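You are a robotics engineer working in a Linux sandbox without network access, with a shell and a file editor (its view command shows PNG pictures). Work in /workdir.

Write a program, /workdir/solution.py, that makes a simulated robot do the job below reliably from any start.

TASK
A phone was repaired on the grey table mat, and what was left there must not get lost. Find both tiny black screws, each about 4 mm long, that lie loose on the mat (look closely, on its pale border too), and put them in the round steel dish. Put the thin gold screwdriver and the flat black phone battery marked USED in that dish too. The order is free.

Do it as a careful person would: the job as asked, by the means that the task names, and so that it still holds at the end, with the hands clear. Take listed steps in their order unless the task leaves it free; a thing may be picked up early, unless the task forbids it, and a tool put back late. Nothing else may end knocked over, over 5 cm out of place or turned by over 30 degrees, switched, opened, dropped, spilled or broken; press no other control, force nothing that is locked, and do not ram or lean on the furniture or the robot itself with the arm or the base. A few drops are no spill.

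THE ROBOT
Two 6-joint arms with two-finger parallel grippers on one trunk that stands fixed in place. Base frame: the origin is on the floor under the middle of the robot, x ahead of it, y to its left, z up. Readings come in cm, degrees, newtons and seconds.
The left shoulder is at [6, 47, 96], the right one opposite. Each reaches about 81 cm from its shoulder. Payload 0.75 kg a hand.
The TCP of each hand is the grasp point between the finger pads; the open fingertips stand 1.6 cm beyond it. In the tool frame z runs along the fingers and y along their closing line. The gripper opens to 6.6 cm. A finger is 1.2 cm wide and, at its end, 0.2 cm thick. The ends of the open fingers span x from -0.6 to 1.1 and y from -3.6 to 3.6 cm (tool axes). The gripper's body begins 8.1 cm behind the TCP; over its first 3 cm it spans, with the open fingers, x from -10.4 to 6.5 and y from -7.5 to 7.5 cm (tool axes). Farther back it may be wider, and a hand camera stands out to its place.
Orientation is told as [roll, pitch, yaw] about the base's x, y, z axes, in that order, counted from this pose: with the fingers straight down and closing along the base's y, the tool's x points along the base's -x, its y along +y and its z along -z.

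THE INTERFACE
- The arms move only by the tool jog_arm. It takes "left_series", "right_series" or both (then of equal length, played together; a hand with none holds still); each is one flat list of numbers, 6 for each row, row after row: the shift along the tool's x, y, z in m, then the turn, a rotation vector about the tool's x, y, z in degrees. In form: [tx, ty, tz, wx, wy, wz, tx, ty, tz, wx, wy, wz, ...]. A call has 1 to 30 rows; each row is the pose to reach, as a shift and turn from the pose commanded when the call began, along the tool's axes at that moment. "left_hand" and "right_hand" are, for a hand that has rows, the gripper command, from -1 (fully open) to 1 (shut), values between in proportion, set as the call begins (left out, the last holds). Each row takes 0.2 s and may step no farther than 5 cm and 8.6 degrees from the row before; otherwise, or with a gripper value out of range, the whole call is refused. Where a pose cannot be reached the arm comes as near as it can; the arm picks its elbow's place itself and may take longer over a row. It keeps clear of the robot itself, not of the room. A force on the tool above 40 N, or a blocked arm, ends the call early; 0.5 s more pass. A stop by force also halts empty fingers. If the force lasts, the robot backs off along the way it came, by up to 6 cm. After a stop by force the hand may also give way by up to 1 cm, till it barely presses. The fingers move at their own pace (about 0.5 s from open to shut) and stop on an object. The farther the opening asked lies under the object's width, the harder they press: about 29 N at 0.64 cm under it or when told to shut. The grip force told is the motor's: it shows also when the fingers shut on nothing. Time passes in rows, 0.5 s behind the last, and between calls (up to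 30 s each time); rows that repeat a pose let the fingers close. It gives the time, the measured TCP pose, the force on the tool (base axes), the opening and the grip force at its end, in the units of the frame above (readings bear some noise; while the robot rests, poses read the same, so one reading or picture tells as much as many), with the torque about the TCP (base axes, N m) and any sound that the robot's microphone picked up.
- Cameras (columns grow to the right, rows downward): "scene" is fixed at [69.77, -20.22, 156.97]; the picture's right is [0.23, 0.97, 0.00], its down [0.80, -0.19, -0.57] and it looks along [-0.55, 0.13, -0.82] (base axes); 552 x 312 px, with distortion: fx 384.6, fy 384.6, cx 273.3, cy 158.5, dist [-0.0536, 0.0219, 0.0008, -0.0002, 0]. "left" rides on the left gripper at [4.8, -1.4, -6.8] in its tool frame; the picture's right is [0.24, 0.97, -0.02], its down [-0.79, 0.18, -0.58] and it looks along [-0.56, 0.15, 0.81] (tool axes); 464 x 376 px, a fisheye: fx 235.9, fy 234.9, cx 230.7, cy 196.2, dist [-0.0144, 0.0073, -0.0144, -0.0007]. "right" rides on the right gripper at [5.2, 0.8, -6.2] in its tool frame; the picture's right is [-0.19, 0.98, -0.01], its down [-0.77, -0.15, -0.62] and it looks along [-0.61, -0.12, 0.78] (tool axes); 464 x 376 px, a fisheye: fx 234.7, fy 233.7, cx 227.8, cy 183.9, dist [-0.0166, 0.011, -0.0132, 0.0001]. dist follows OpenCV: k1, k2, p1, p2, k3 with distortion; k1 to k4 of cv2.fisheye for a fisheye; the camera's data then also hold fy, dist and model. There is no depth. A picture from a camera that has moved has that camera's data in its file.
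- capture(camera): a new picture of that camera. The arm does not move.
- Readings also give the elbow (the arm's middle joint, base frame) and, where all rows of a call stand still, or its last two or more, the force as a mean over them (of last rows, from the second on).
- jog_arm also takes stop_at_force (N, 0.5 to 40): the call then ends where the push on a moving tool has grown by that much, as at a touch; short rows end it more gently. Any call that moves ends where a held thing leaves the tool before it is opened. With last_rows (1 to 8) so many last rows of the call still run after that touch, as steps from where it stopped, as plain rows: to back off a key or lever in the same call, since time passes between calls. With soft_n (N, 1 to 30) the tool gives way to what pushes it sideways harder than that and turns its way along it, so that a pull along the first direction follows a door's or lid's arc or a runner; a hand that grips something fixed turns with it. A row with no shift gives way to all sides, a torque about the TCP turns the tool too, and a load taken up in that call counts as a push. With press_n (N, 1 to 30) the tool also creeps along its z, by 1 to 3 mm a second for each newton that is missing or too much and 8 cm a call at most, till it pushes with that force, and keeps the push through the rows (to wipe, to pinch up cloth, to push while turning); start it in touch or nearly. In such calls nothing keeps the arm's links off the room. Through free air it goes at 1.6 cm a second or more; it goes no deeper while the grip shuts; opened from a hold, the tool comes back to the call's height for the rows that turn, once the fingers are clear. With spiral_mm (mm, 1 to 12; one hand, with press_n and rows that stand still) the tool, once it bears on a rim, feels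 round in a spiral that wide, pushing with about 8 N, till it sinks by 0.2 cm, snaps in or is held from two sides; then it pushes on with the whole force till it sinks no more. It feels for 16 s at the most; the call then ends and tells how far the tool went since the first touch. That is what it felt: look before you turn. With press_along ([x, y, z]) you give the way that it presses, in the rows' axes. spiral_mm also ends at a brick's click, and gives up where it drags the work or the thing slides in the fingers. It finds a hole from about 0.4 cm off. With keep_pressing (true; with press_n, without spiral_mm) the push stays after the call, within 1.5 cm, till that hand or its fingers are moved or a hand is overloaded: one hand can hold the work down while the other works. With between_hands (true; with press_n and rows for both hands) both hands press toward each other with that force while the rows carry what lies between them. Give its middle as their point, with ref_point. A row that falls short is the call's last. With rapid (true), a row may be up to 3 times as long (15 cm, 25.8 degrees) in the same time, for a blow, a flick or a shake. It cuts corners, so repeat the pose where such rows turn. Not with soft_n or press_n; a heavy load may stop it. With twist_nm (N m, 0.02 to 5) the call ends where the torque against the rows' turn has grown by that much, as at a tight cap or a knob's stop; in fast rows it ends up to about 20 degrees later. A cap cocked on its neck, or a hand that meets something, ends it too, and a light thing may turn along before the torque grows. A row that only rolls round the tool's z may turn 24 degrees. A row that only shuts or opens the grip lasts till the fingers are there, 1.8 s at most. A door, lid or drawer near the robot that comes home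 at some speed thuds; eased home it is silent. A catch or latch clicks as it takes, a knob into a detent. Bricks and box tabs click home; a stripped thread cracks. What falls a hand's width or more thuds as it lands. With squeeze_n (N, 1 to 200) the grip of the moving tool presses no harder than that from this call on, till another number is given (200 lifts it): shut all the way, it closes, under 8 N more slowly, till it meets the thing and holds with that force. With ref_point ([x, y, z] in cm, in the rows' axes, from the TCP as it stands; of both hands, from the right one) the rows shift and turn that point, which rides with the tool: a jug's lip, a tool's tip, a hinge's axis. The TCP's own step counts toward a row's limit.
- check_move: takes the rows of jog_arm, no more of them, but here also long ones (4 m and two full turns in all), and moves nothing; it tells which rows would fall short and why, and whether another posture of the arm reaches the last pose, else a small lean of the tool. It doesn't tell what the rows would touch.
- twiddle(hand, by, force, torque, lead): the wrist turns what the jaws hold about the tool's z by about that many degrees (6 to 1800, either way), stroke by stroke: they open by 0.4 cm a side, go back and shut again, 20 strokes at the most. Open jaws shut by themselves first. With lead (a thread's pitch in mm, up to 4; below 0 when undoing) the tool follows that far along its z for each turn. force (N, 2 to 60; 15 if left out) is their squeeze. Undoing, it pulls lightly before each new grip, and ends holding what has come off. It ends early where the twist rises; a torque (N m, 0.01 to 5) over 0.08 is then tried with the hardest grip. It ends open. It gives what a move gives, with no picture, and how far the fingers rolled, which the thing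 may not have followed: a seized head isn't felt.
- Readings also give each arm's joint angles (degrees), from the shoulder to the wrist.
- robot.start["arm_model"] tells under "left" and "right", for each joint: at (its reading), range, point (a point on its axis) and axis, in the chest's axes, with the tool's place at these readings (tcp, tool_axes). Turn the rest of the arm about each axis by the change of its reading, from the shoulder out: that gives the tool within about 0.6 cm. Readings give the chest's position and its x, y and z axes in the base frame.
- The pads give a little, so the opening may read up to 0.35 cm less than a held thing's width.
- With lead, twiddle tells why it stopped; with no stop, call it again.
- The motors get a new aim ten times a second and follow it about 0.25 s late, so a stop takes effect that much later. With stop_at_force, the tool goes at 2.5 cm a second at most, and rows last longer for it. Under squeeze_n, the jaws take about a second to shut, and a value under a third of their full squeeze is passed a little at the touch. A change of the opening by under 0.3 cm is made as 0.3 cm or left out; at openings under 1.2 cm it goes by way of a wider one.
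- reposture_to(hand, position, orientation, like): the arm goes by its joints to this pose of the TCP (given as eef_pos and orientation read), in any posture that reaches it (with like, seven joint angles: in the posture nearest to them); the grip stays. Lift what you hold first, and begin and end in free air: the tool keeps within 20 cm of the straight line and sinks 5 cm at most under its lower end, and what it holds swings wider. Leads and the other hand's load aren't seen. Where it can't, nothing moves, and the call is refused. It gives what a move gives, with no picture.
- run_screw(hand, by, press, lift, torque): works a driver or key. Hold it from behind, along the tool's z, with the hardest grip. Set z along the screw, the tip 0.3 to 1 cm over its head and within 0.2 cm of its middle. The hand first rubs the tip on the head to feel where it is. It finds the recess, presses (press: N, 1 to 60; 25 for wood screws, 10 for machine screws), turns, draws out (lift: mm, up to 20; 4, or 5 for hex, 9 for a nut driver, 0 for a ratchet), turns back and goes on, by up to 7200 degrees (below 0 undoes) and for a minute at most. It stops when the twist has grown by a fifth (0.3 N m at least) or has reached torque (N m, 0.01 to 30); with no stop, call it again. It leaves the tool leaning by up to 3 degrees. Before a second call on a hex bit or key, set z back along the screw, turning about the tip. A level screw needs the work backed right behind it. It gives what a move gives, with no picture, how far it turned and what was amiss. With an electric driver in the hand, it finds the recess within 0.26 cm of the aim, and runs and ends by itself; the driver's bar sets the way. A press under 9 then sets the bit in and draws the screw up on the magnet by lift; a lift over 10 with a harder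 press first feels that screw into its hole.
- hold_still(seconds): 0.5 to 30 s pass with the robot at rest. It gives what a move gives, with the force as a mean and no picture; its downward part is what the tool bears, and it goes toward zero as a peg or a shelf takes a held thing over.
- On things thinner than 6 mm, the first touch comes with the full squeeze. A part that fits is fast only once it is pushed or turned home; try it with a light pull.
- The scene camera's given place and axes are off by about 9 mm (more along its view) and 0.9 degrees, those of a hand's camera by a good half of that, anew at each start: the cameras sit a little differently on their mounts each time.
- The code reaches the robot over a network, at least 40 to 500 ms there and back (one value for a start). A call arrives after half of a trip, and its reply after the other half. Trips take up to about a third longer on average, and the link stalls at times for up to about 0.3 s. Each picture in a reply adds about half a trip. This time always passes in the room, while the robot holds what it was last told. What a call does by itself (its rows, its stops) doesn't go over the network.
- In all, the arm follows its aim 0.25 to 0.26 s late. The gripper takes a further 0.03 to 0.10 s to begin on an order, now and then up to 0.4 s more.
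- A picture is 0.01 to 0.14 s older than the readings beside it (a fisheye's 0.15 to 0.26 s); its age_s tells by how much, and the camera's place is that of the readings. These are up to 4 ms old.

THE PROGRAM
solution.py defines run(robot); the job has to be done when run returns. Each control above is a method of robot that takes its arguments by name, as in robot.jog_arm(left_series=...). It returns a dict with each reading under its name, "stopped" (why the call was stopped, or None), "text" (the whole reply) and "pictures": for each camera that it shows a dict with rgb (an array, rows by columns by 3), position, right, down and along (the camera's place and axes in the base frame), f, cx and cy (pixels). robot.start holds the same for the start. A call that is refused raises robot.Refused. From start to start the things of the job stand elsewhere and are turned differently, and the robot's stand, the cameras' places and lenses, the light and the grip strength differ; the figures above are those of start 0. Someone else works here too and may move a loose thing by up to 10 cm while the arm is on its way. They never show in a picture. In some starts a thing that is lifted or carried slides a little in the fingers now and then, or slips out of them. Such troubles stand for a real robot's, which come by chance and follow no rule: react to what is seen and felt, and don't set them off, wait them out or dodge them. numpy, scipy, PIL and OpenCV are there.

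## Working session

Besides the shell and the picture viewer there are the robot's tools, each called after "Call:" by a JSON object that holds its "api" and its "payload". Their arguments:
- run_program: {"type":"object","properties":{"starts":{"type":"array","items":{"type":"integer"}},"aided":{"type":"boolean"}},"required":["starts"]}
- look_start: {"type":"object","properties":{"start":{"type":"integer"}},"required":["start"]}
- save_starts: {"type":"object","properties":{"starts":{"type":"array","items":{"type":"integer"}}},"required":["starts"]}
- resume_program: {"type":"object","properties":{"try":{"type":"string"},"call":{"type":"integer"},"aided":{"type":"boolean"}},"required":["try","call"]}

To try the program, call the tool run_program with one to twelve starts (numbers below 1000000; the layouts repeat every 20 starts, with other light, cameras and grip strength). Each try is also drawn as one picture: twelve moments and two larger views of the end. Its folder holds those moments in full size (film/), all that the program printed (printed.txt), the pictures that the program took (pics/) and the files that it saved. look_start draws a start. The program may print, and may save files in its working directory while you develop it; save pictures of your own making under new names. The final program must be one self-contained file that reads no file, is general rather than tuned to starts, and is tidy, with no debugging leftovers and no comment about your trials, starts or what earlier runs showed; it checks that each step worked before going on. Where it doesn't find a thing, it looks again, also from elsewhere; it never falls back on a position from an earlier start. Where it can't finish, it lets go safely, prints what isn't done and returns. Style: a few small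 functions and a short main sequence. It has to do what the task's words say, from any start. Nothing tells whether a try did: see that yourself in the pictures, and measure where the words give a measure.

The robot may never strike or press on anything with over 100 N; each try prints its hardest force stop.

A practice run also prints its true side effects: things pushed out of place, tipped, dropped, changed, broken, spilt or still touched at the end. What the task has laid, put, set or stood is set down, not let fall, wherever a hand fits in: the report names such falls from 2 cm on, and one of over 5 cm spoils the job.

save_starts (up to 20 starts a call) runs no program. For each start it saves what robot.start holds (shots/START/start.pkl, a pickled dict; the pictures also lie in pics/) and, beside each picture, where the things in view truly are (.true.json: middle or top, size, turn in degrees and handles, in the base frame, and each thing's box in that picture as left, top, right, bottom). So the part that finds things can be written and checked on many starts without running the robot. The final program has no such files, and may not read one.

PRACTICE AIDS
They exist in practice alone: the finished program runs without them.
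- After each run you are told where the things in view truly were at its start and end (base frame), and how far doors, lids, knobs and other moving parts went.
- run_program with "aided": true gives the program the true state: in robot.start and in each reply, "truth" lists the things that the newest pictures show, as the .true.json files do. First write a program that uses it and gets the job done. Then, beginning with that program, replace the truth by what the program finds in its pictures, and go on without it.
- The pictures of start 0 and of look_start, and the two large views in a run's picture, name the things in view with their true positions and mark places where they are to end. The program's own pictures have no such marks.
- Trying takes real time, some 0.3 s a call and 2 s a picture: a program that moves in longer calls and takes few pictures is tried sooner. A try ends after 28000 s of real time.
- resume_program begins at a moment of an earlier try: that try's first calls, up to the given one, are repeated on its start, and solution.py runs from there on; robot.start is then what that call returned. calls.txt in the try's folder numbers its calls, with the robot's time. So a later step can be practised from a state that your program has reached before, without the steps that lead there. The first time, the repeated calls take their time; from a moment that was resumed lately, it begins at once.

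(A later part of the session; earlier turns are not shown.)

```bash
cd /workdir && sed -n 400,760p solution.py
```

```text
        self.joints = solve(self.forward, told, reading("joint angles")[JOINTS])
        self.opening, self.push = float(reading("opening")), reading("ft_force")[2]

    def look(self):
        """A new picture, with the camera's true pose."""
        view = photograph(self.robot, self.side)
        self.joints = solve(self.forward, view.told @ inv(self.mount), self.joints)
        view.pose = self.camera(self.joints, self.errors)
        self.fingers_found = self.fingers_found or self.find_fingers(view)
        solids = [hull[i:i + 8] for hull in finger_hulls(self.opening) for i in range(0, len(hull) - 4, 4)]
        view.clear[view.cover([moved(self.tips(), solid) for solid in [*solids, self.load] if len(solid)], 4)] = 0
        rows, columns = np.indices(view.grey.shape)
        view.clear[np.hypot(columns - view.lens["cx"], rows - view.lens["cy"]) > 0.92 * view.lens["f"]] = 0
        guesses = np.random.default_rng(0).normal(0, 0.6 * ERROR_SIZES, (0 if self.mat_sightings else 12, 18))
        fit = max((fit_edges(view, lambda x: moved(inv(self.camera(self.joints, x)), PRINT), self.errors,
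                             self.doubt + np.diag(ERROR_DRIFT ** 2), first=first) for first in [self.errors, *guesses]),
                  key=lambda fit: fit.matched.sum())
        if fit.matched.sum() > (30 if self.mat_sightings else 140):
            self.errors, self.doubt, self.mat_sightings = fit.values, fit.covariance, self.mat_sightings + 1
        view.pose = self.camera(self.joints, self.errors)
        return view

    def find_fingers(self, view):
        """Measure where the fingers stand before the camera. Tells whether their outline was found."""
        outline, told, sizes = finger_edges(self.opening), inv(self.mount) @ TIPS, np.array([0.5] * 3 + [0.35] * 3)
        fit = max((fit_edges(view, lambda x: moved(nudge(x) @ told, outline), np.zeros(6), np.diag(sizes ** 2),
                             first=first) for first in np.random.default_rng(0).normal(0, 0.7 * sizes, (10, 6))),
                  key=lambda fit: fit.matched.sum())
        ends = [fit.matched[(outline[:, 0, 2] == 0) & (outline[:, 0, 1] * side > 0)].sum() for side in (1, -1)]
        if fit.matched.sum() < 60 or min(ends) < 5:
            return False
        self.fingers = nudge(fit.values) @ told
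        return True

    def command(self, path, **options):
        """Command these joint angles, one set for each row."""
        back = inv(self.forward(self.aim))
        rows = np.array([twist(back @ self.forward(joints)) for joints in path]) / [100, 100, 100, 1, 1, 1]
        try:
            reply = self.robot.jog_arm(**{f"{self.side}_series": rows.ravel().tolist()}, **options)
        except self.robot.Refused as refusal:
            raise Trouble(f"the {self.side} arm refused: {refusal}") from refusal
        self.read(reply)
        self.aim = path[-1]
        stop = reply["stopped"] or ("out of reach" if "out of reach" in reply["text"] else None)
        if stop:
            self.settle(self.joints + LAG[0])
        if len(self.load) and ("left the tool" in str(stop) or self.opening < np.ptp(self.load[:, 1]) - 0.5):
            self.load = NOTHING
            raise Slipped(f"the {self.side} hand has lost what it held")
        if stop:
            raise Stopped(f"the {self.side} arm: {stop}")

    def settle(self, joints):
        """Rows count from the last command, which a stop changes. This gives a known command afresh."""
        target, self.aim = self.forward(joints), self.joints
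        angles = Rotation.from_matrix((target @ inv(DOWN))[:3, :3]).as_euler("xyz", degrees=True)
        with suppress(self.robot.Refused):
            reply = self.robot.reposture_to(hand=self.side, position=target[:3, 3].tolist(),
                                            orientation=angles.tolist(), like=np.insert(joints, 2, 0).tolist())
            self.read(reply)
            self.aim = self.joints if reply["stopped"] else joints

    def glide(self, goal, pace, in_turn=False):
        """One smooth move. Each joint's command runs ahead by as much as that joint has lately trailed."""
        way = goal - self.joints
        self.heading = np.where(np.abs(way) > PLAY, way > 0, self.heading)
        if in_turn and goal[2] - way[2] / 2 < STRETCHED_ELBOW:
            self.heading[1:3] = self.heading[1 + np.abs(way[1:3]).argmax()]
        lag = self.lag[self.heading, range(6)]
        poses = [self.forward(joints) for joints in np.linspace(self.joints, goal, 9)]
        steps = np.array([twist(inv(a) @ b) for a, b in zip(poses, poses[1:])]).reshape(8, 2, 3)
        count = int(4 * np.pi * (norm(steps, axis=2) / [pace, 2 * pace]).max()) + 1
        shares = (1 - np.cos(np.linspace(0, np.pi, count + 1))) / 2
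        path = [(self.aim + self.joints + lag) / 2, *(self.joints + lag + np.outer([*shares, 1], way))]
        for first in range(0, len(path), 24):
            self.command(path[first:first + 24])
        self.lag[self.heading, range(6)] += 0.5 * (goal - self.joints) * ((way > 0) == self.heading)
        self.lag = np.clip(self.lag, LAG - LAG_SPREAD, LAG + LAG_SPREAD)

    def turn_joints(self, goal, pace=3.5):
        """Go to these joint angles.

        As a stretched arm draws back, the friction of shoulder and elbow turning against each other reads as a hard
        push. So there they take turns in small steps, first the one that lifts the hand.
        """
        start, way = self.joints, goal - self.joints
        if not self.stalled and (way[2] < 0 or start[2] > (STRAIGHT_ELBOW if len(self.load) else STRETCHED_ELBOW)):
            return self.glide(goal, pace)
        elbows = [elbow for elbow in np.arange(STRETCHED_ELBOW, LEAST_ELBOW, -4.5)
                  if min(start[2], goal[2]) + 1.5 < elbow < max(start[2], goal[2]) - 1.5]
        for share in [*sorted((elbow - start[2]) / way[2] for elbow in elbows), 1]:
            stage = start + share * way
            up, down = sorted((stage - self.joints)[1:3])
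            if stage[2] + self.joints[2] < 2 * STRETCHED_ELBOW and up < -0.5 and down > 0.5:
                lifted = np.minimum(stage, self.joints)
                self.glide(np.r_[stage[0], lifted[1:3], stage[3], stage[4] + down, stage[5]], pace, in_turn=True)
            self.glide(stage, pace, in_turn=True)

    def go(self, tips, within=0.6, pace=3.5):
        """Bring the fingertips to a pose in free air, correcting until they are that close."""
        for tries_left in range(3, -1, -1):
            try:
                self.turn_joints(self.goal(tips), pace)
            except Stopped:    # on a free way and with the arm stretched, it is the friction that stops it
                if not tries_left or self.joints[2] > STRETCHED_ELBOW:
                    raise
                self.stalled = True
            if norm((self.tips() - tips)[:3, 3]) < within:
                return

    def rise(self, height):
        """Go straight up until the fingertips are this high over the mat."""
        tips = self.tips()
        for level in (min(tips[2, 3] + 1.5, height), height):
            if self.tips()[2, 3] < height - 0.4:
                self.go(above(tips, level), pace=1.5)
        if self.tips()[2, 3] < height - 1.0:
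            raise Trouble(f"the {self.side} hand does not rise")

    def cross(self, tips, clearance=CLEAR, within=0.6):
        """Go over to above a pose, with no part of the hand or its load dipping under the clearance."""
        shape = np.vstack([hand_points(self.opening), self.load])
        ends = [self.goal(above(end, clearance)) for end in (self.tips(), tips)]
        lowest = min(moved(self.tips(joints), shape)[:, 2].min() for joints in np.linspace(*ends, 9))
        height = clearance + max(clearance - lowest, 0)
        self.rise(height)
        self.go(above(tips, height), within, pace=2.0 if len(self.load) else 3.5)

    def descend(self, tips, height):
        """Go straight down in short steps to a height over a pose, and give that pose as it was aimed at.

        Small errors are left to the wrist, so that the large joints need not turn back against their friction.
        """
        off = np.clip(moved(tips, WRIST) - moved(self.tips(), WRIST), -0.4, 0.4)
        swing = nudge(np.degrees([0, 0, 0, off[1], -off[0], 0]) / norm(WRIST))
        tips = pose(tips[:3, 3], (swing @ tips)[:3, :3])
        for level in tips[2, 3] + height + np.array([7.0, 4.2, 2.2, 0.8, 0.0]):
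            if self.tips()[2, 3] > level + 0.4:
                self.turn_joints(self.goal(above(tips, level)), pace=1.5)
            if self.tips()[2, 3] > level + 0.9 and self.push > 16:
                raise Trouble(f"the {self.side} hand met something on its way down")
        return tips

    def touch(self, tips, margin):
        """Go down until the hand rests lightly on something, which is due within this margin of the pose."""
        tips = self.descend(tips, margin)
        lag, free = self.lag[self.heading, range(6)], self.push
        for height in np.arange(margin - 0.12, -tips[2, 3] - 1.0, -0.12):
            self.command([self.goal(raised(tips, height)) + lag])
            short = self.tips()[2, 3] - tips[2, 3] - height
            if short > 0.35 or (short > 0.08 and self.push > free + 3.5):
                return self.command([self.goal(raised(tips, height + short - 0.05)) + lag])
        raise Trouble(f"the {self.side} hand touched nothing")

    def grip(self, opening, squeeze=200):
        self.command([self.aim] * 2, **{f"{self.side}_hand": 1 - 2 * opening / FULL_OPENING}, squeeze_n=squeeze)

    def release(self, opening):
        self.load = NOTHING
        self.grip(opening)

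    def park(self, swing=0):
        """Draw the hand back to its shoulder, high over the table."""
        goal = solve(self.forward, pose(self.pivots[1]) @ turn("z", swing) @ pose([28, 0, 13]) @ DOWN, self.home)
        self.turn_joints(goal)
        self.settle(goal)
        self.lag = LAG.copy()


# ---------------------------------------------------------------- finding things

def flat_edges(corners, step=0.25):
    return edges([[x, y, 0] for x, y in corners], step)


LABEL = np.vstack([    # the battery's black field, its white heading and its bar code
    flat_edges([(-3.3, -2.75), (2, -2.75), (2, 2.75), (-3.3, 2.75), (-3.3, -2.75)]),
    flat_edges([(2.1, 2.75), (3.3, 2.75), (3.3, -2.75), (2.1, -2.75)]),
    flat_edges([(-2.9, -0.5), (-2.9, 2.5), (-1.8, 2.5), (-1.8, -0.5), (-2.9, -0.5)])])
HANDLE = np.vstack([    # the screwdriver's gold handle and its cap
    flat_edges([(3.35, -0.15), (2.05, -0.4), (-3.85, -0.4), (-3.85, 0.4), (2.05, 0.4), (3.35, 0.15)], 0.15),
    flat_edges([(-4.6, 0.38), (-4.6, -0.38), (-5.45, -0.38), (-5.45, 0.38), (-4.6, 0.38)], 0.08)])
PROFILE = np.array([[0.845, 0.27], [0.95, 0.92], [1, 1]])    # the dish's floor, lip and rim, by its radius and height


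def dish_outline(place):
    return np.vstack([oval(0, 0, 1, 1, z, 0.08) * [radius, radius, 1]
                      for radius, z in PROFILE * place[2:]]) + [*place[:2], 0]


def dish_floor(dish):
    return 0.33 * dish[3]


def in_dish(dish, place):
    return norm(place[:2] - dish[:2]) < PROFILE[0, 0] * dish[2]


# To find a thing: its outline at a place (x, y, yaw or radius, height), the yaws or radii to try, the score that
# hints at it and the one that proves it. To take it: its half size, the spots along it to hold, and the opening.
Kind = namedtuple("Kind", "name height outline trials hint proof half holds opening", defaults=[None] * 7)
DISH = Kind("dish", 4.2, dish_outline, list(np.arange(6.2, 8.9, 0.15)), hint=0.25, proof=0.3)
BATTERY = Kind("battery", 0.35, lambda place: moved(lying(place, place[3]), LABEL), range(0, 360, 4),
               hint=0.34, proof=0.48, half=(3.3, 2.75), holds=(0.0, -1.3, 1.3), opening=FULL_OPENING)
DRIVER = Kind("screwdriver", 0.45, lambda place: moved(lying(place, place[3]), HANDLE), range(0, 360, 3),
              hint=0.36, proof=0.33, half=(5.45, 0.4), holds=(-1.0, -2.2, 0.2), opening=2.0)
SCREW = Kind("screw", 0.1, hint=1.1, proof=1.7, half=(0.15, 0.15), holds=(0.0,), opening=1.6)
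FINE = Grid(-np.add(MAT, 1), np.add(MAT, 1), 0.07)


def sight(kind, views, place):
    """The exact place of a thing, if the views show it at about this place; else None."""
    if kind is SCREW:
        return sight_screw(views, place)
    doubt = np.diag([0.3, 0.3, kind.trials[1] - kind.trials[0], min(0.15 * place[3], 0.3)]) ** 2
    seen = shown = False
    for view in views:
        view = view.golden() if kind is DRIVER else view
        place, doubt, matched = fit_edges(view, lambda x: moved(inv(view.pose), kind.outline(x)), place,
                                          doubt + np.diag([0.1, 0.1, 0, 0]) ** 2, sided=kind is not DISH)
        seen, shown = seen | matched, shown | (sample(view.clear, view.pixels(kind.outline(place)))[:, 0] > 0)
    return place if seen.mean() > kind.proof * max(shown.mean(), 0.4) else None


def locate(kind, views, ground=0.0):
    """The place (x, y, yaw or radius, height) of the dish, battery or screwdriver anywhere on the mat, or None."""
    grid, order = Grid(-np.add(MAT, 3), np.add(MAT, 3), 0.2), 2 if kind is DISH else 1
    outlines = np.array([kind.outline([0, 0, trial, ground + kind.height]) for trial in kind.trials])
    heights, maps = outlines[0, :, 0, 2].round(2), []
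    for z in np.unique(heights):
        fields = [edge_field(view.golden() if kind is DRIVER else view, grid, z, order) for view in views]
        maps.append(list(match_outlines(np.mean(fields, axis=0), grid, outlines[:, heights == z], order)))
    maps = np.mean(maps, axis=0) * (beyond(grid.xy, MAT) < 0)
    best = maps.max(axis=(1, 2)).argmax()
    score, xy = grid.peak(maps[best])
    return sight(kind, views, np.r_[xy, kind.trials[best], ground + kind.height]) if score > kind.hint else None


def specks(view, grid, ground, dish=None):
    """Weighted maps of a view: how much each cell stands out, how busy it is, and the weight itself."""
    if dish is not None:
        view = copy(view)
        view.clear = view.clear * ~view.cover([dish_outline(dish)[:, 0]], 1)
    flat = view.from_above(blurred(view.rgb.mean(axis=2), 0.5), grid, ground + SCREW.height)
    seen, flat = cv2.erode(np.uint8(np.isfinite(flat)), np.ones((19, 19))), np.nan_to_num(flat)
    plain = cv2.medianBlur(np.uint8(flat + 0.5), 15)
    contrast = blurred(((flat - plain) / (plain + 20.0)) ** 2, 1.5)
    slope = 3 * norm(slopes(blurred(np.log(flat + 20), 1.5)), axis=2)
    slope[(np.abs(beyond(grid.xy, PANEL, 2.3)) < 0.4) | (beyond(grid.xy, MAT, 1.5) > -0.4)] = 0
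    distance = norm(grid.points(ground) - view.pose[:3, 3], axis=2)
    return np.array([contrast, np.maximum(contrast, slope ** 2), seen]) * seen * (15 / distance) ** 4 * (distance < 26)


def speck_scores(maps):
    """How many times more each cell stands out than anything in a ring round it. Only lone specks score high."""
    contrast, busy = np.sqrt(maps[:2] / (maps[2] + 0.1)).astype(np.float32)
    ring = np.uint8(np.abs(np.hypot(*np.mgrid[-12:13, -12:13]) - 10.5) < 2)
    around = cv2.dilate(busy, ring)
    return contrast / (0.005 + around + 15 * around ** 2) * cv2.erode(np.uint8(maps[2] > 0), ring)


def sight_screw(views, place):
    """Where a screw is expected, it only has to be clearly the strongest speck near by."""
    grid = Grid(place[:2] - 2.5, place[:2] + 2.5, FINE.cell)
    contrast, _, weight = sum(specks(view, grid, place[3] - SCREW.height) for view in views)
    contrast = np.sqrt(contrast / (weight + 0.1))
    peak, xy = grid.peak(contrast * (norm(grid.xy - place[:2], axis=2) < 0.8))
    off = norm(grid.xy - xy, axis=2)
    if peak < SCREW.proof * (0.005 + contrast[(off > 0.55) & (off < 0.9)].max()):
        return None
    return np.r_[np.average(grid.xy[off < 0.35], axis=0, weights=contrast[off < 0.35] ** 4), place[2:]]


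# ---------------------------------------------------------------- choosing poses

LEANS = range(0, 41, 4)
PLINTH_FRONT, PLINTH_TOP = 19.0, 87.0    # the robot's own base plate with a margin, in the base frame


def direction(vector):
    return np.degrees(np.arctan2(vector[1], vector[0]))


def unit(vector):
    return vector / norm(vector)


def bearing(hand, xy):
    return direction(xy[:2] - hand.shoulder()[:2])


def pointing(hand, point, yaw, lean):
    """The fingertips at a point, with the wrist leant toward the shoulder to reach farther."""
    outward = bearing(hand, point)
    return lying([*point[:2], outward], point[2]) @ nudge([0, 0, 0, 0, -lean, 0]) @ lying([0, 0, yaw - outward]) @ DOWN


def cheapest(options, purpose):
    """Of (cost, hand, pose of the fingertips), the hand and pose of the cheapest that can be reached.

    A stretched arm and a rolled wrist add to the cost.
    """
    def total(option):
        cost, hand, tips = option
        arm = moved(tips, WRIST) - hand.shoulder()
        return cost + max(norm(arm) - 53.5, 0) ** 2 + abs((direction(tips[:, 0]) - direction(arm)) % 360 - 180) / 20

    within = [option for option in options if norm(moved(option[2], WRIST) - option[1].shoulder()) < 60.5]
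    for _, hand, tips in sorted(within, key=total):
        points = moved(hand.mat @ tips, hand_points(FULL_OPENING))
        clear = np.all((points[:, 0] > PLINTH_FRONT) | (points[:, 2] > PLINTH_TOP))
        if clear and hand.reaches(above(tips, CLEAR)) and hand.reaches(tips):
            return hand, tips
    raise NoWay(f"there is no way to {purpose}")


def dish_gap(dish, points, inside):
    """The least room between the dish's wall and points that come straight down inside or outside it."""
    (radii, heights), off = (PROFILE * dish[2:]).T, norm(points[:, :2] - dish[:2], axis=1)
    sideways = np.interp(points[:, 2], heights[:2], radii[:2]) - off if inside else off - dish[2]
    return np.maximum(sideways, points[:, 2] - dish[3]).min()


def viewpoints(hands, point, distance, twisted):
    """Ways to look at a point from a distance, with the wrist rolled by about the given angle."""
    for (rank, hand), lean, extra in product(enumerate(hands), LEANS, (0, -30, 30, -60, 60)):
        tips = pointing(hand, point, bearing(hand, point) + twisted + extra, lean) @ pose([0, 0, -distance])
        yield lean / 2 + abs(extra) / 4 + 12 * rank, hand, above(tips, LOW)


def grasps(hands, kind, place, dish):
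    """Ways to take a thing, clear of the dish, if possible upright and with a hand that also reaches the dish."""
    shape, yaws = hand_points(kind.opening), range(0, 360, 15 if kind is SCREW else 180)
    tilts = (0, -6, 6, -12, 12) if kind is DRIVER else (0,)
    for hold, yaw, tilt, pitch in product(kind.holds, yaws, tilts, (0, -5, 5, -10, 10, -16, 16, -24, 24)):
        tips = lying(place) @ lying([hold, 0, yaw]) @ nudge([0, 0, 0, tilt, pitch, 0]) @ pose([0, 0, -0.4]) @ DOWN
        tips = raised(tips, -moved(tips, shape)[:, 2].min())
        room = dish_gap(dish, moved(tips, shape), inside=False)
        cost = abs(pitch) + pitch ** 2 / 10 + 2.5 * abs(tilt) + 10 * abs(hold - kind.holds[0]) - 15 * min(room, 1.0)
        if room > 0.05:
            for hand in hands:
                yield cost + max(norm(dish[:2] - hand.shoulder()[:2]) - 57, 0) ** 2 / 4, hand, tips


def placings(hand, kind, grasp, dish, floor, screws):
    """Ways to set a held thing down in the dish, clear of the wall and of the screws, which go toward the side."""
    shape = np.vstack([hand.load, hand_points(kind.opening)])
    screws = np.array([[*xy, floor] for xy in [*screws, dish[:2] + 99]])
    offsets, step = ((2.6, 3.2, 3.6, 4.0, 4.4), 20) if kind is SCREW else ((0.1, 0.5, 1.0, 1.6), 45)
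    berth = (0.7, 0.7) if kind is SCREW else kind.half    # two screws have to be told apart
    for lean, yaw in product(LEANS[:10], bearing(hand, dish) + np.arange(-150, 151, 30)):
        middle = pointing(hand, np.r_[dish[:2], floor], yaw, lean)
        middle[:3, 3] += np.r_[dish[:2] - (middle @ grasp)[:2, 3], floor - moved(middle, shape)[:, 2].min()]
        fall = (middle @ grasp)[2, 3] - floor
        for off, angle in product(offsets, np.radians(range(0, 360, step))):
            tips = pose([off * np.cos(angle), off * np.sin(angle), 0]) @ middle
            points = moved(tips, shape)
            wall = dish_gap(dish, points, inside=True)
            if wall > 0 and fall < 1.7:
                apart = min(norm(points[:, None] - screws, axis=2).min(),
```

```bash
cd /workdir && sed -n 760,1100p solution.py
```

```text
                apart = min(norm(points[:, None] - screws, axis=2).min(),
                            beyond(moved(inv(tips @ grasp), screws)[:, :2], berth).min())
                aside = 2 * min(apart, 8) - 4 * off if kind is SCREW else off
                room = 20 * min(wall, 0.9) + 12 * min(apart, 0.8)
                yield lean / 2 + lean ** 2 / 40 + 5 * fall + aside - room, hand, tips


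def strokes(hands, start, way, yaw):
    """Ways to put the fingertips at a point, from which they can go on along a level way."""
    for hand, lean, flip in product(hands, LEANS[:7], (0, 180)):
        tips = pointing(hand, start, yaw + flip, lean)
        if hand.reaches(pose([*way, 0]) @ tips):
            yield lean, hand, tips


# ---------------------------------------------------------------- looking round

class Bench:
    """Both hands, of which one at a time works over the mat, and what is known of the things on it."""

    def __init__(self, robot):
        self.robot, self.hands = robot, [Hand(robot, side) for side in ("right", "left")]
        self.dish, self.last_seen = None, {}
        self.screws, self.pile = [], 0.0          # in the dish: the screws, from its middle, and the height of the rest
        self.tried = np.zeros(FINE.shape, int)    # how often each spot of the mat was taken for a screw
        self.sweeps, self.dish_shift = 0, np.zeros(2)
        self.grasp = self.taken_at = None         # the held thing from the fingertips, and where these took it

    @property
    def hand(self):
        return self.hands[0]

    def use(self, hand):
        """Make this hand the one at work. It learns its errors from high up before it comes near anything."""
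        if hand is not self.hand:
            self.withdraw()
            self.hands.reverse()
        spots = sorted(product((-9, 0, 9), (-16, -6, 6, 16), [0]), key=lambda spot: norm(spot - hand.shoulder()))
        for spot, twisted in zip(np.array(spots), (-50, 20, -20, 50) * 3):
            if hand.mat_sightings >= 4 and hand.fingers_found:
                return
            with suppress(NoWay):
                hand.go(cheapest(viewpoints([hand], spot, HIGH, twisted), "see the mat")[1], within=2)
                hand.look()
        raise Trouble(f"the {hand.side} camera does not find the mat and the fingers")

    def withdraw(self):
        self.hand.rise(LOW)
        self.hand.park()

    def park(self, swing=0):
        for hand in self.hands:
            hand.park(swing)

    def look_at(self, xy, distance, twisted):
        """A picture of a spot, between wide open fingers."""
        hand, tips = cheapest(viewpoints(self.hands, np.r_[xy[:2], 0], distance, twisted), "see that spot")
        self.use(hand)
        hand.cross(tips, within=1.0)
        if hand.opening < FULL_OPENING - 0.5:
            hand.grip(FULL_OPENING)
        return hand.look()

    def look_twice(self, xy, distance):
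        return [self.look_at(xy, distance, twisted) for twisted in (-50, 20)]


def survey(bench):
    """Find the mat, and note where the dish, the battery and the screwdriver seem to be."""
    for swing in (None, 0, 35, -35):
        if swing is not None:
            bench.park(swing)
        mat = find_mat([photograph(bench.robot, camera) for camera in ("scene", "left", "right")])
        if mat is not None:
            break
    else:
        raise NotFound("the mat was not found")
    for hand in bench.hands:
        hand.mat = mat
    for view, kind in product([hand.look() for hand in bench.hands], (DISH, BATTERY, DRIVER)):
        place = locate(kind, [view])
        if place is not None:
            bench.last_seen[kind.name] = place[:2]
    bench.park()


def spot_in(views, kind, dish):
    """Where the views show the dish, battery or screwdriver, on the mat or in the dish; else None."""
    place = locate(kind, views)
    if kind is DISH or (place is not None and not in_dish(dish, place)):
        return place
    place = locate(kind, views, dish_floor(dish) + 0.1)
    return place if place is not None and in_dish(dish, place) else None


def find(bench, kind):
    """Look for the dish, battery or screwdriver where it was last seen, then from all over the mat."""
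    last = bench.last_seen.get(kind.name, np.zeros(2))
    for station in [None, *sorted(product((-14, -3, 8), (-23, -8, 8, 23)), key=lambda spot: norm(spot - last))]:
        with suppress(NoWay):
            hint = last if station is None else spot_in([bench.look_at(station, HIGH, -20)], kind, bench.dish)
            place = None if hint is None else spot_in(bench.look_twice(hint, 13), kind, bench.dish)
            if place is not None:
                bench.last_seen[kind.name] = place[:2]
                return place
    raise NotFound(f"the {kind.name} was not found")


def find_screw(bench):
    """Sweep the mat from close by, outward from the other parts, until a lone speck shows from several sides."""
    origin = bench.last_seen.get("screw", bench.last_seen.get("battery", bench.dish[:2]))
    stations = [origin, *np.array(list(product(np.arange(-15.5, 19, 5.5), np.arange(-25, 26, 8.3))))]
    evidence, untried = np.zeros((3, *FINE.shape)), (beyond(FINE.xy, MAT, 1.5) < -0.4) & (bench.tried < 4)
    twisted, bench.sweeps = (-40, -15, 30)[bench.sweeps % 3], bench.sweeps + 1
    while stations:
        with suppress(NoWay):
            evidence += specks(bench.look_at(stations.pop(0), LOW, twisted), FINE, 0, bench.dish)
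            score, xy = FINE.peak(speck_scores(evidence) * untried)
            if score > SCREW.hint:
                near = norm(FINE.xy - xy, axis=2) < 0.5
                untried[near], bench.tried[near] = False, bench.tried[near] + 1
                evidence += sum(specks(view, FINE, 0, bench.dish) for view in bench.look_twice(xy, LOW))
                score, xy = FINE.peak(speck_scores(evidence) * near)
                if score > SCREW.hint:
                    bench.last_seen["screw"] = xy
                    return np.r_[xy, 0, SCREW.height]
        stations.sort(key=lambda spot: norm(spot - origin) + norm(spot - bench.hand.tips()[:2, 3]) / 2)
    return find_screw_in_dish(bench)


def find_screw_in_dish(bench):
    """A screw that is nowhere on the mat may have slipped into the dish."""
    dish, floor = bench.dish, dish_floor(bench.dish)
    scores = speck_scores(sum(specks(view, FINE, floor) for view in bench.look_twice(dish, LOW)))
    for known in [np.zeros(2), *bench.screws]:    # the very middle of the dish glints like a screw
        scores[norm(FINE.xy - dish[:2] - known, axis=2) < 0.6] = 0
    score, xy = FINE.peak(scores * (norm(FINE.xy - dish[:2], axis=2) < PROFILE[0, 0] * dish[2]))
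    if score < SCREW.hint:
        raise NotFound("a screw was not found")
    return np.r_[xy, 0, floor + SCREW.height]


# ---------------------------------------------------------------- the job

def push(bench, start, way):
    """Lower the fingertips to a point by the dish's wall, and move them slowly along a level way."""
    yaw = direction(start[:2] + way / 2 - bench.dish[:2])
    hand, tips = cheapest(strokes(bench.hands, start, way, yaw), "push there")
    bench.use(hand)
    hand.cross(tips)
    hand.grip(1.6)
    hand.descend(tips, 0)
    for share in (1, 1 - 1 / norm(way)):
        hand.glide(hand.goal(pose([*(share * way), 0]) @ tips), pace=0.6)


def make_room(bench, place):
    """Draw the dish about 2 cm away from a thing that lies too close to it for the fingers."""
    dish, away = bench.dish, unit(bench.dish[:2] - place[:2])
    if norm(bench.dish_shift + 2 * away) > 4.4:
        raise NoWay("the dish is in the way and may not be shifted any farther")
    push(bench, np.r_[dish[:2] + (PROFILE[1, 0] * dish[2] - 2.4) * away, dish_floor(dish) + 1.2], 3.4 * away)
    bench.dish = find(bench, DISH)
    bench.dish_shift += bench.dish[:2] - dish[:2]
    if norm(bench.dish[:2] - dish[:2]) < 0.5:
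        raise Trouble("the dish did not give way")


def brush_rim(bench, kind):
    """A thing that slipped on its way may lean on the dish from outside. Push it sideways until it lies flat."""
    dish, outward = bench.dish, unit(bench.taken_at[:2, 3] - bench.dish[:2])
    middle, along = dish[:2] + (dish[2] + 2.2) * outward, outward[::-1] * [1, -1]
    along = min(along, -along, key=lambda way: (beyond(middle + 9 * way, MAT) > -5, way[0]))
    bench.last_seen[kind.name] = middle + 6 * along
    push(bench, np.r_[middle - 7 * along, 1.5], 11 * along)


def choose_grasp(bench, kind, place):
    """The hand and the pose with which to take a thing. Room is made if the dish leaves none."""
    while True:
        try:
            return cheapest(grasps(bench.hands, kind, place, bench.dish), f"take the {kind.name}")
        except NoWay:
            if norm(place[:2] - bench.dish[:2]) > bench.dish[2] + 7:
                raise
        make_room(bench, place)


def pick(bench, kind, place):
    """Come down on a thing, watching it on the way, shut the fingers on it and lift it a little."""
    hand, tips = choose_grasp(bench, kind, place)
    grasp, views = inv(tips) @ lying(place), []
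    bench.use(hand)
    hand.cross(above(tips, LOW))
    hand.grip(max(kind.opening, 3.3))
    for height in (5.0, 2.5):
        hand.descend(lying(place) @ inv(grasp), height)
        views.append(hand.look())
        seen = sight(kind, views if kind is SCREW else views[-1:], place)
        place = place if seen is None else seen
    if seen is None and kind is not SCREW:    # from straight above, a screw can shine just like the mat
        raise Trouble(f"the {kind.name} is no longer where it was seen")
    hand.grip(kind.opening)
    hand.touch(lying(place) @ inv(grasp), 0.45)
    if kind is SCREW:    # gently, yet not before the fingers are nearly shut, since they rub on the mat
        hand.grip(0.3)
        hand.grip(0, squeeze=6)
    else:
        hand.grip(0)
    if abs(hand.opening - 2 * kind.half[1]) > 0.4:
        raise Trouble(f"the fingers did not get the {kind.name}")
    corners = list(product(np.linspace(-1, 1, 5), (-1, 1), [0]))
    bench.grasp, bench.taken_at, hand.load = grasp, hand.tips(), moved(grasp, np.multiply(corners, [*kind.half, 0]))
    hand.rise(2.5)
    if hand.opening < SHUT and sight(kind, [hand.look()], place) is not None:    # a screw can sink into the pads
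        raise Trouble(f"the {kind.name} stayed on the mat")


def put(bench, kind):
    """Set the held thing down in the dish, and give the place where it then lies."""
    hand, dish = bench.hand, bench.dish
    floor, screws = dish_floor(dish) + bench.pile * (kind is not SCREW), [dish[:2] + xy for xy in bench.screws]
    tips = cheapest(placings(hand, kind, bench.grasp, dish, floor, screws), f"set the {kind.name} down")[1]
    hand.cross(tips, dish[3] + OVER_RIM)
    seen = sight(DISH, [hand.look()], dish)
    if seen is None or norm(seen[:2] - dish[:2]) > 0.7:
        raise Trouble("the dish is no longer where it was seen")
    hand.touch(tips, 0.6)
    thing, views = hand.tips() @ bench.grasp, []
    felt, on_floor = hand.opening > SHUT, hand.tips()[2, 3] > dish_floor(dish) / 2
    hand.release(kind.opening)
    for height in (5.0, 7.5):
        hand.rise(height)
        views.append(hand.look())
    place = np.r_[thing[:2, 3], direction(thing[:, 0]), floor + kind.height]
    seen = sight(kind, views, place)
    if seen is None and kind is SCREW and felt:    # the dish's glints can hide a screw
        seen = place
    if seen is None or not in_dish(dish, seen) or not on_floor:
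        bench.last_seen[kind.name] = place[:2]
        raise Trouble(f"the {kind.name} is not seen in the dish where it was set down")
    return seen


def let_go(bench, kind):
    """Open the fingers, after laying what they still hold back where it was taken."""
    hand = bench.hand
    for _ in range(3):
        with suppress(Trouble):
            if len(hand.load):
                hand.cross(bench.taken_at, bench.dish[3] + OVER_RIM)
                hand.touch(bench.taken_at, 0.6)
            break
    hand.release(kind.opening)


def stow(bench, kind):
    """Find a thing and set it down in the dish, unless it lies there already."""
    place = find_screw(bench) if kind is SCREW else find(bench, kind)
    if not in_dish(bench.dish, place):
        pick(bench, kind, place)
        place = put(bench, kind)
    if kind is SCREW:
        bench.screws.append(place[:2] - bench.dish[:2])
    if kind is BATTERY:
        bench.pile = BATTERY.height


def keep_trying(bench, kind):
    """Stow a thing, beginning afresh after each mishap. Tells whether it is in the dish."""
    troubles = []
    while len(troubles) < 6 and NoWay not in troubles and troubles.count(NotFound) <= troubles.count(Slipped):
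        try:
            if troubles[-1:] == [NotFound] and kind is not SCREW:
                brush_rim(bench, kind)
            if troubles or bench.dish is None:
                bench.dish = find(bench, DISH)
            stow(bench, kind)
            return True
        except Trouble as trouble:
            print(trouble)
            troubles.append(type(trouble))
            let_go(bench, kind)
    return False


def run(robot):
    bench, undone = Bench(robot), [SCREW, SCREW, BATTERY, DRIVER]
    try:
        survey(bench)
        for kind in undone * 3:    # what fails at first may work once the other things are out of the way
            if kind in undone and keep_trying(bench, kind):
                undone.remove(kind)
    except Trouble as trouble:
        print(trouble)
    with suppress(Trouble):
        bench.withdraw()
    print("Not done: " + ", ".join(kind.name for kind in undone) if undone else "All four things are in the dish.")
```

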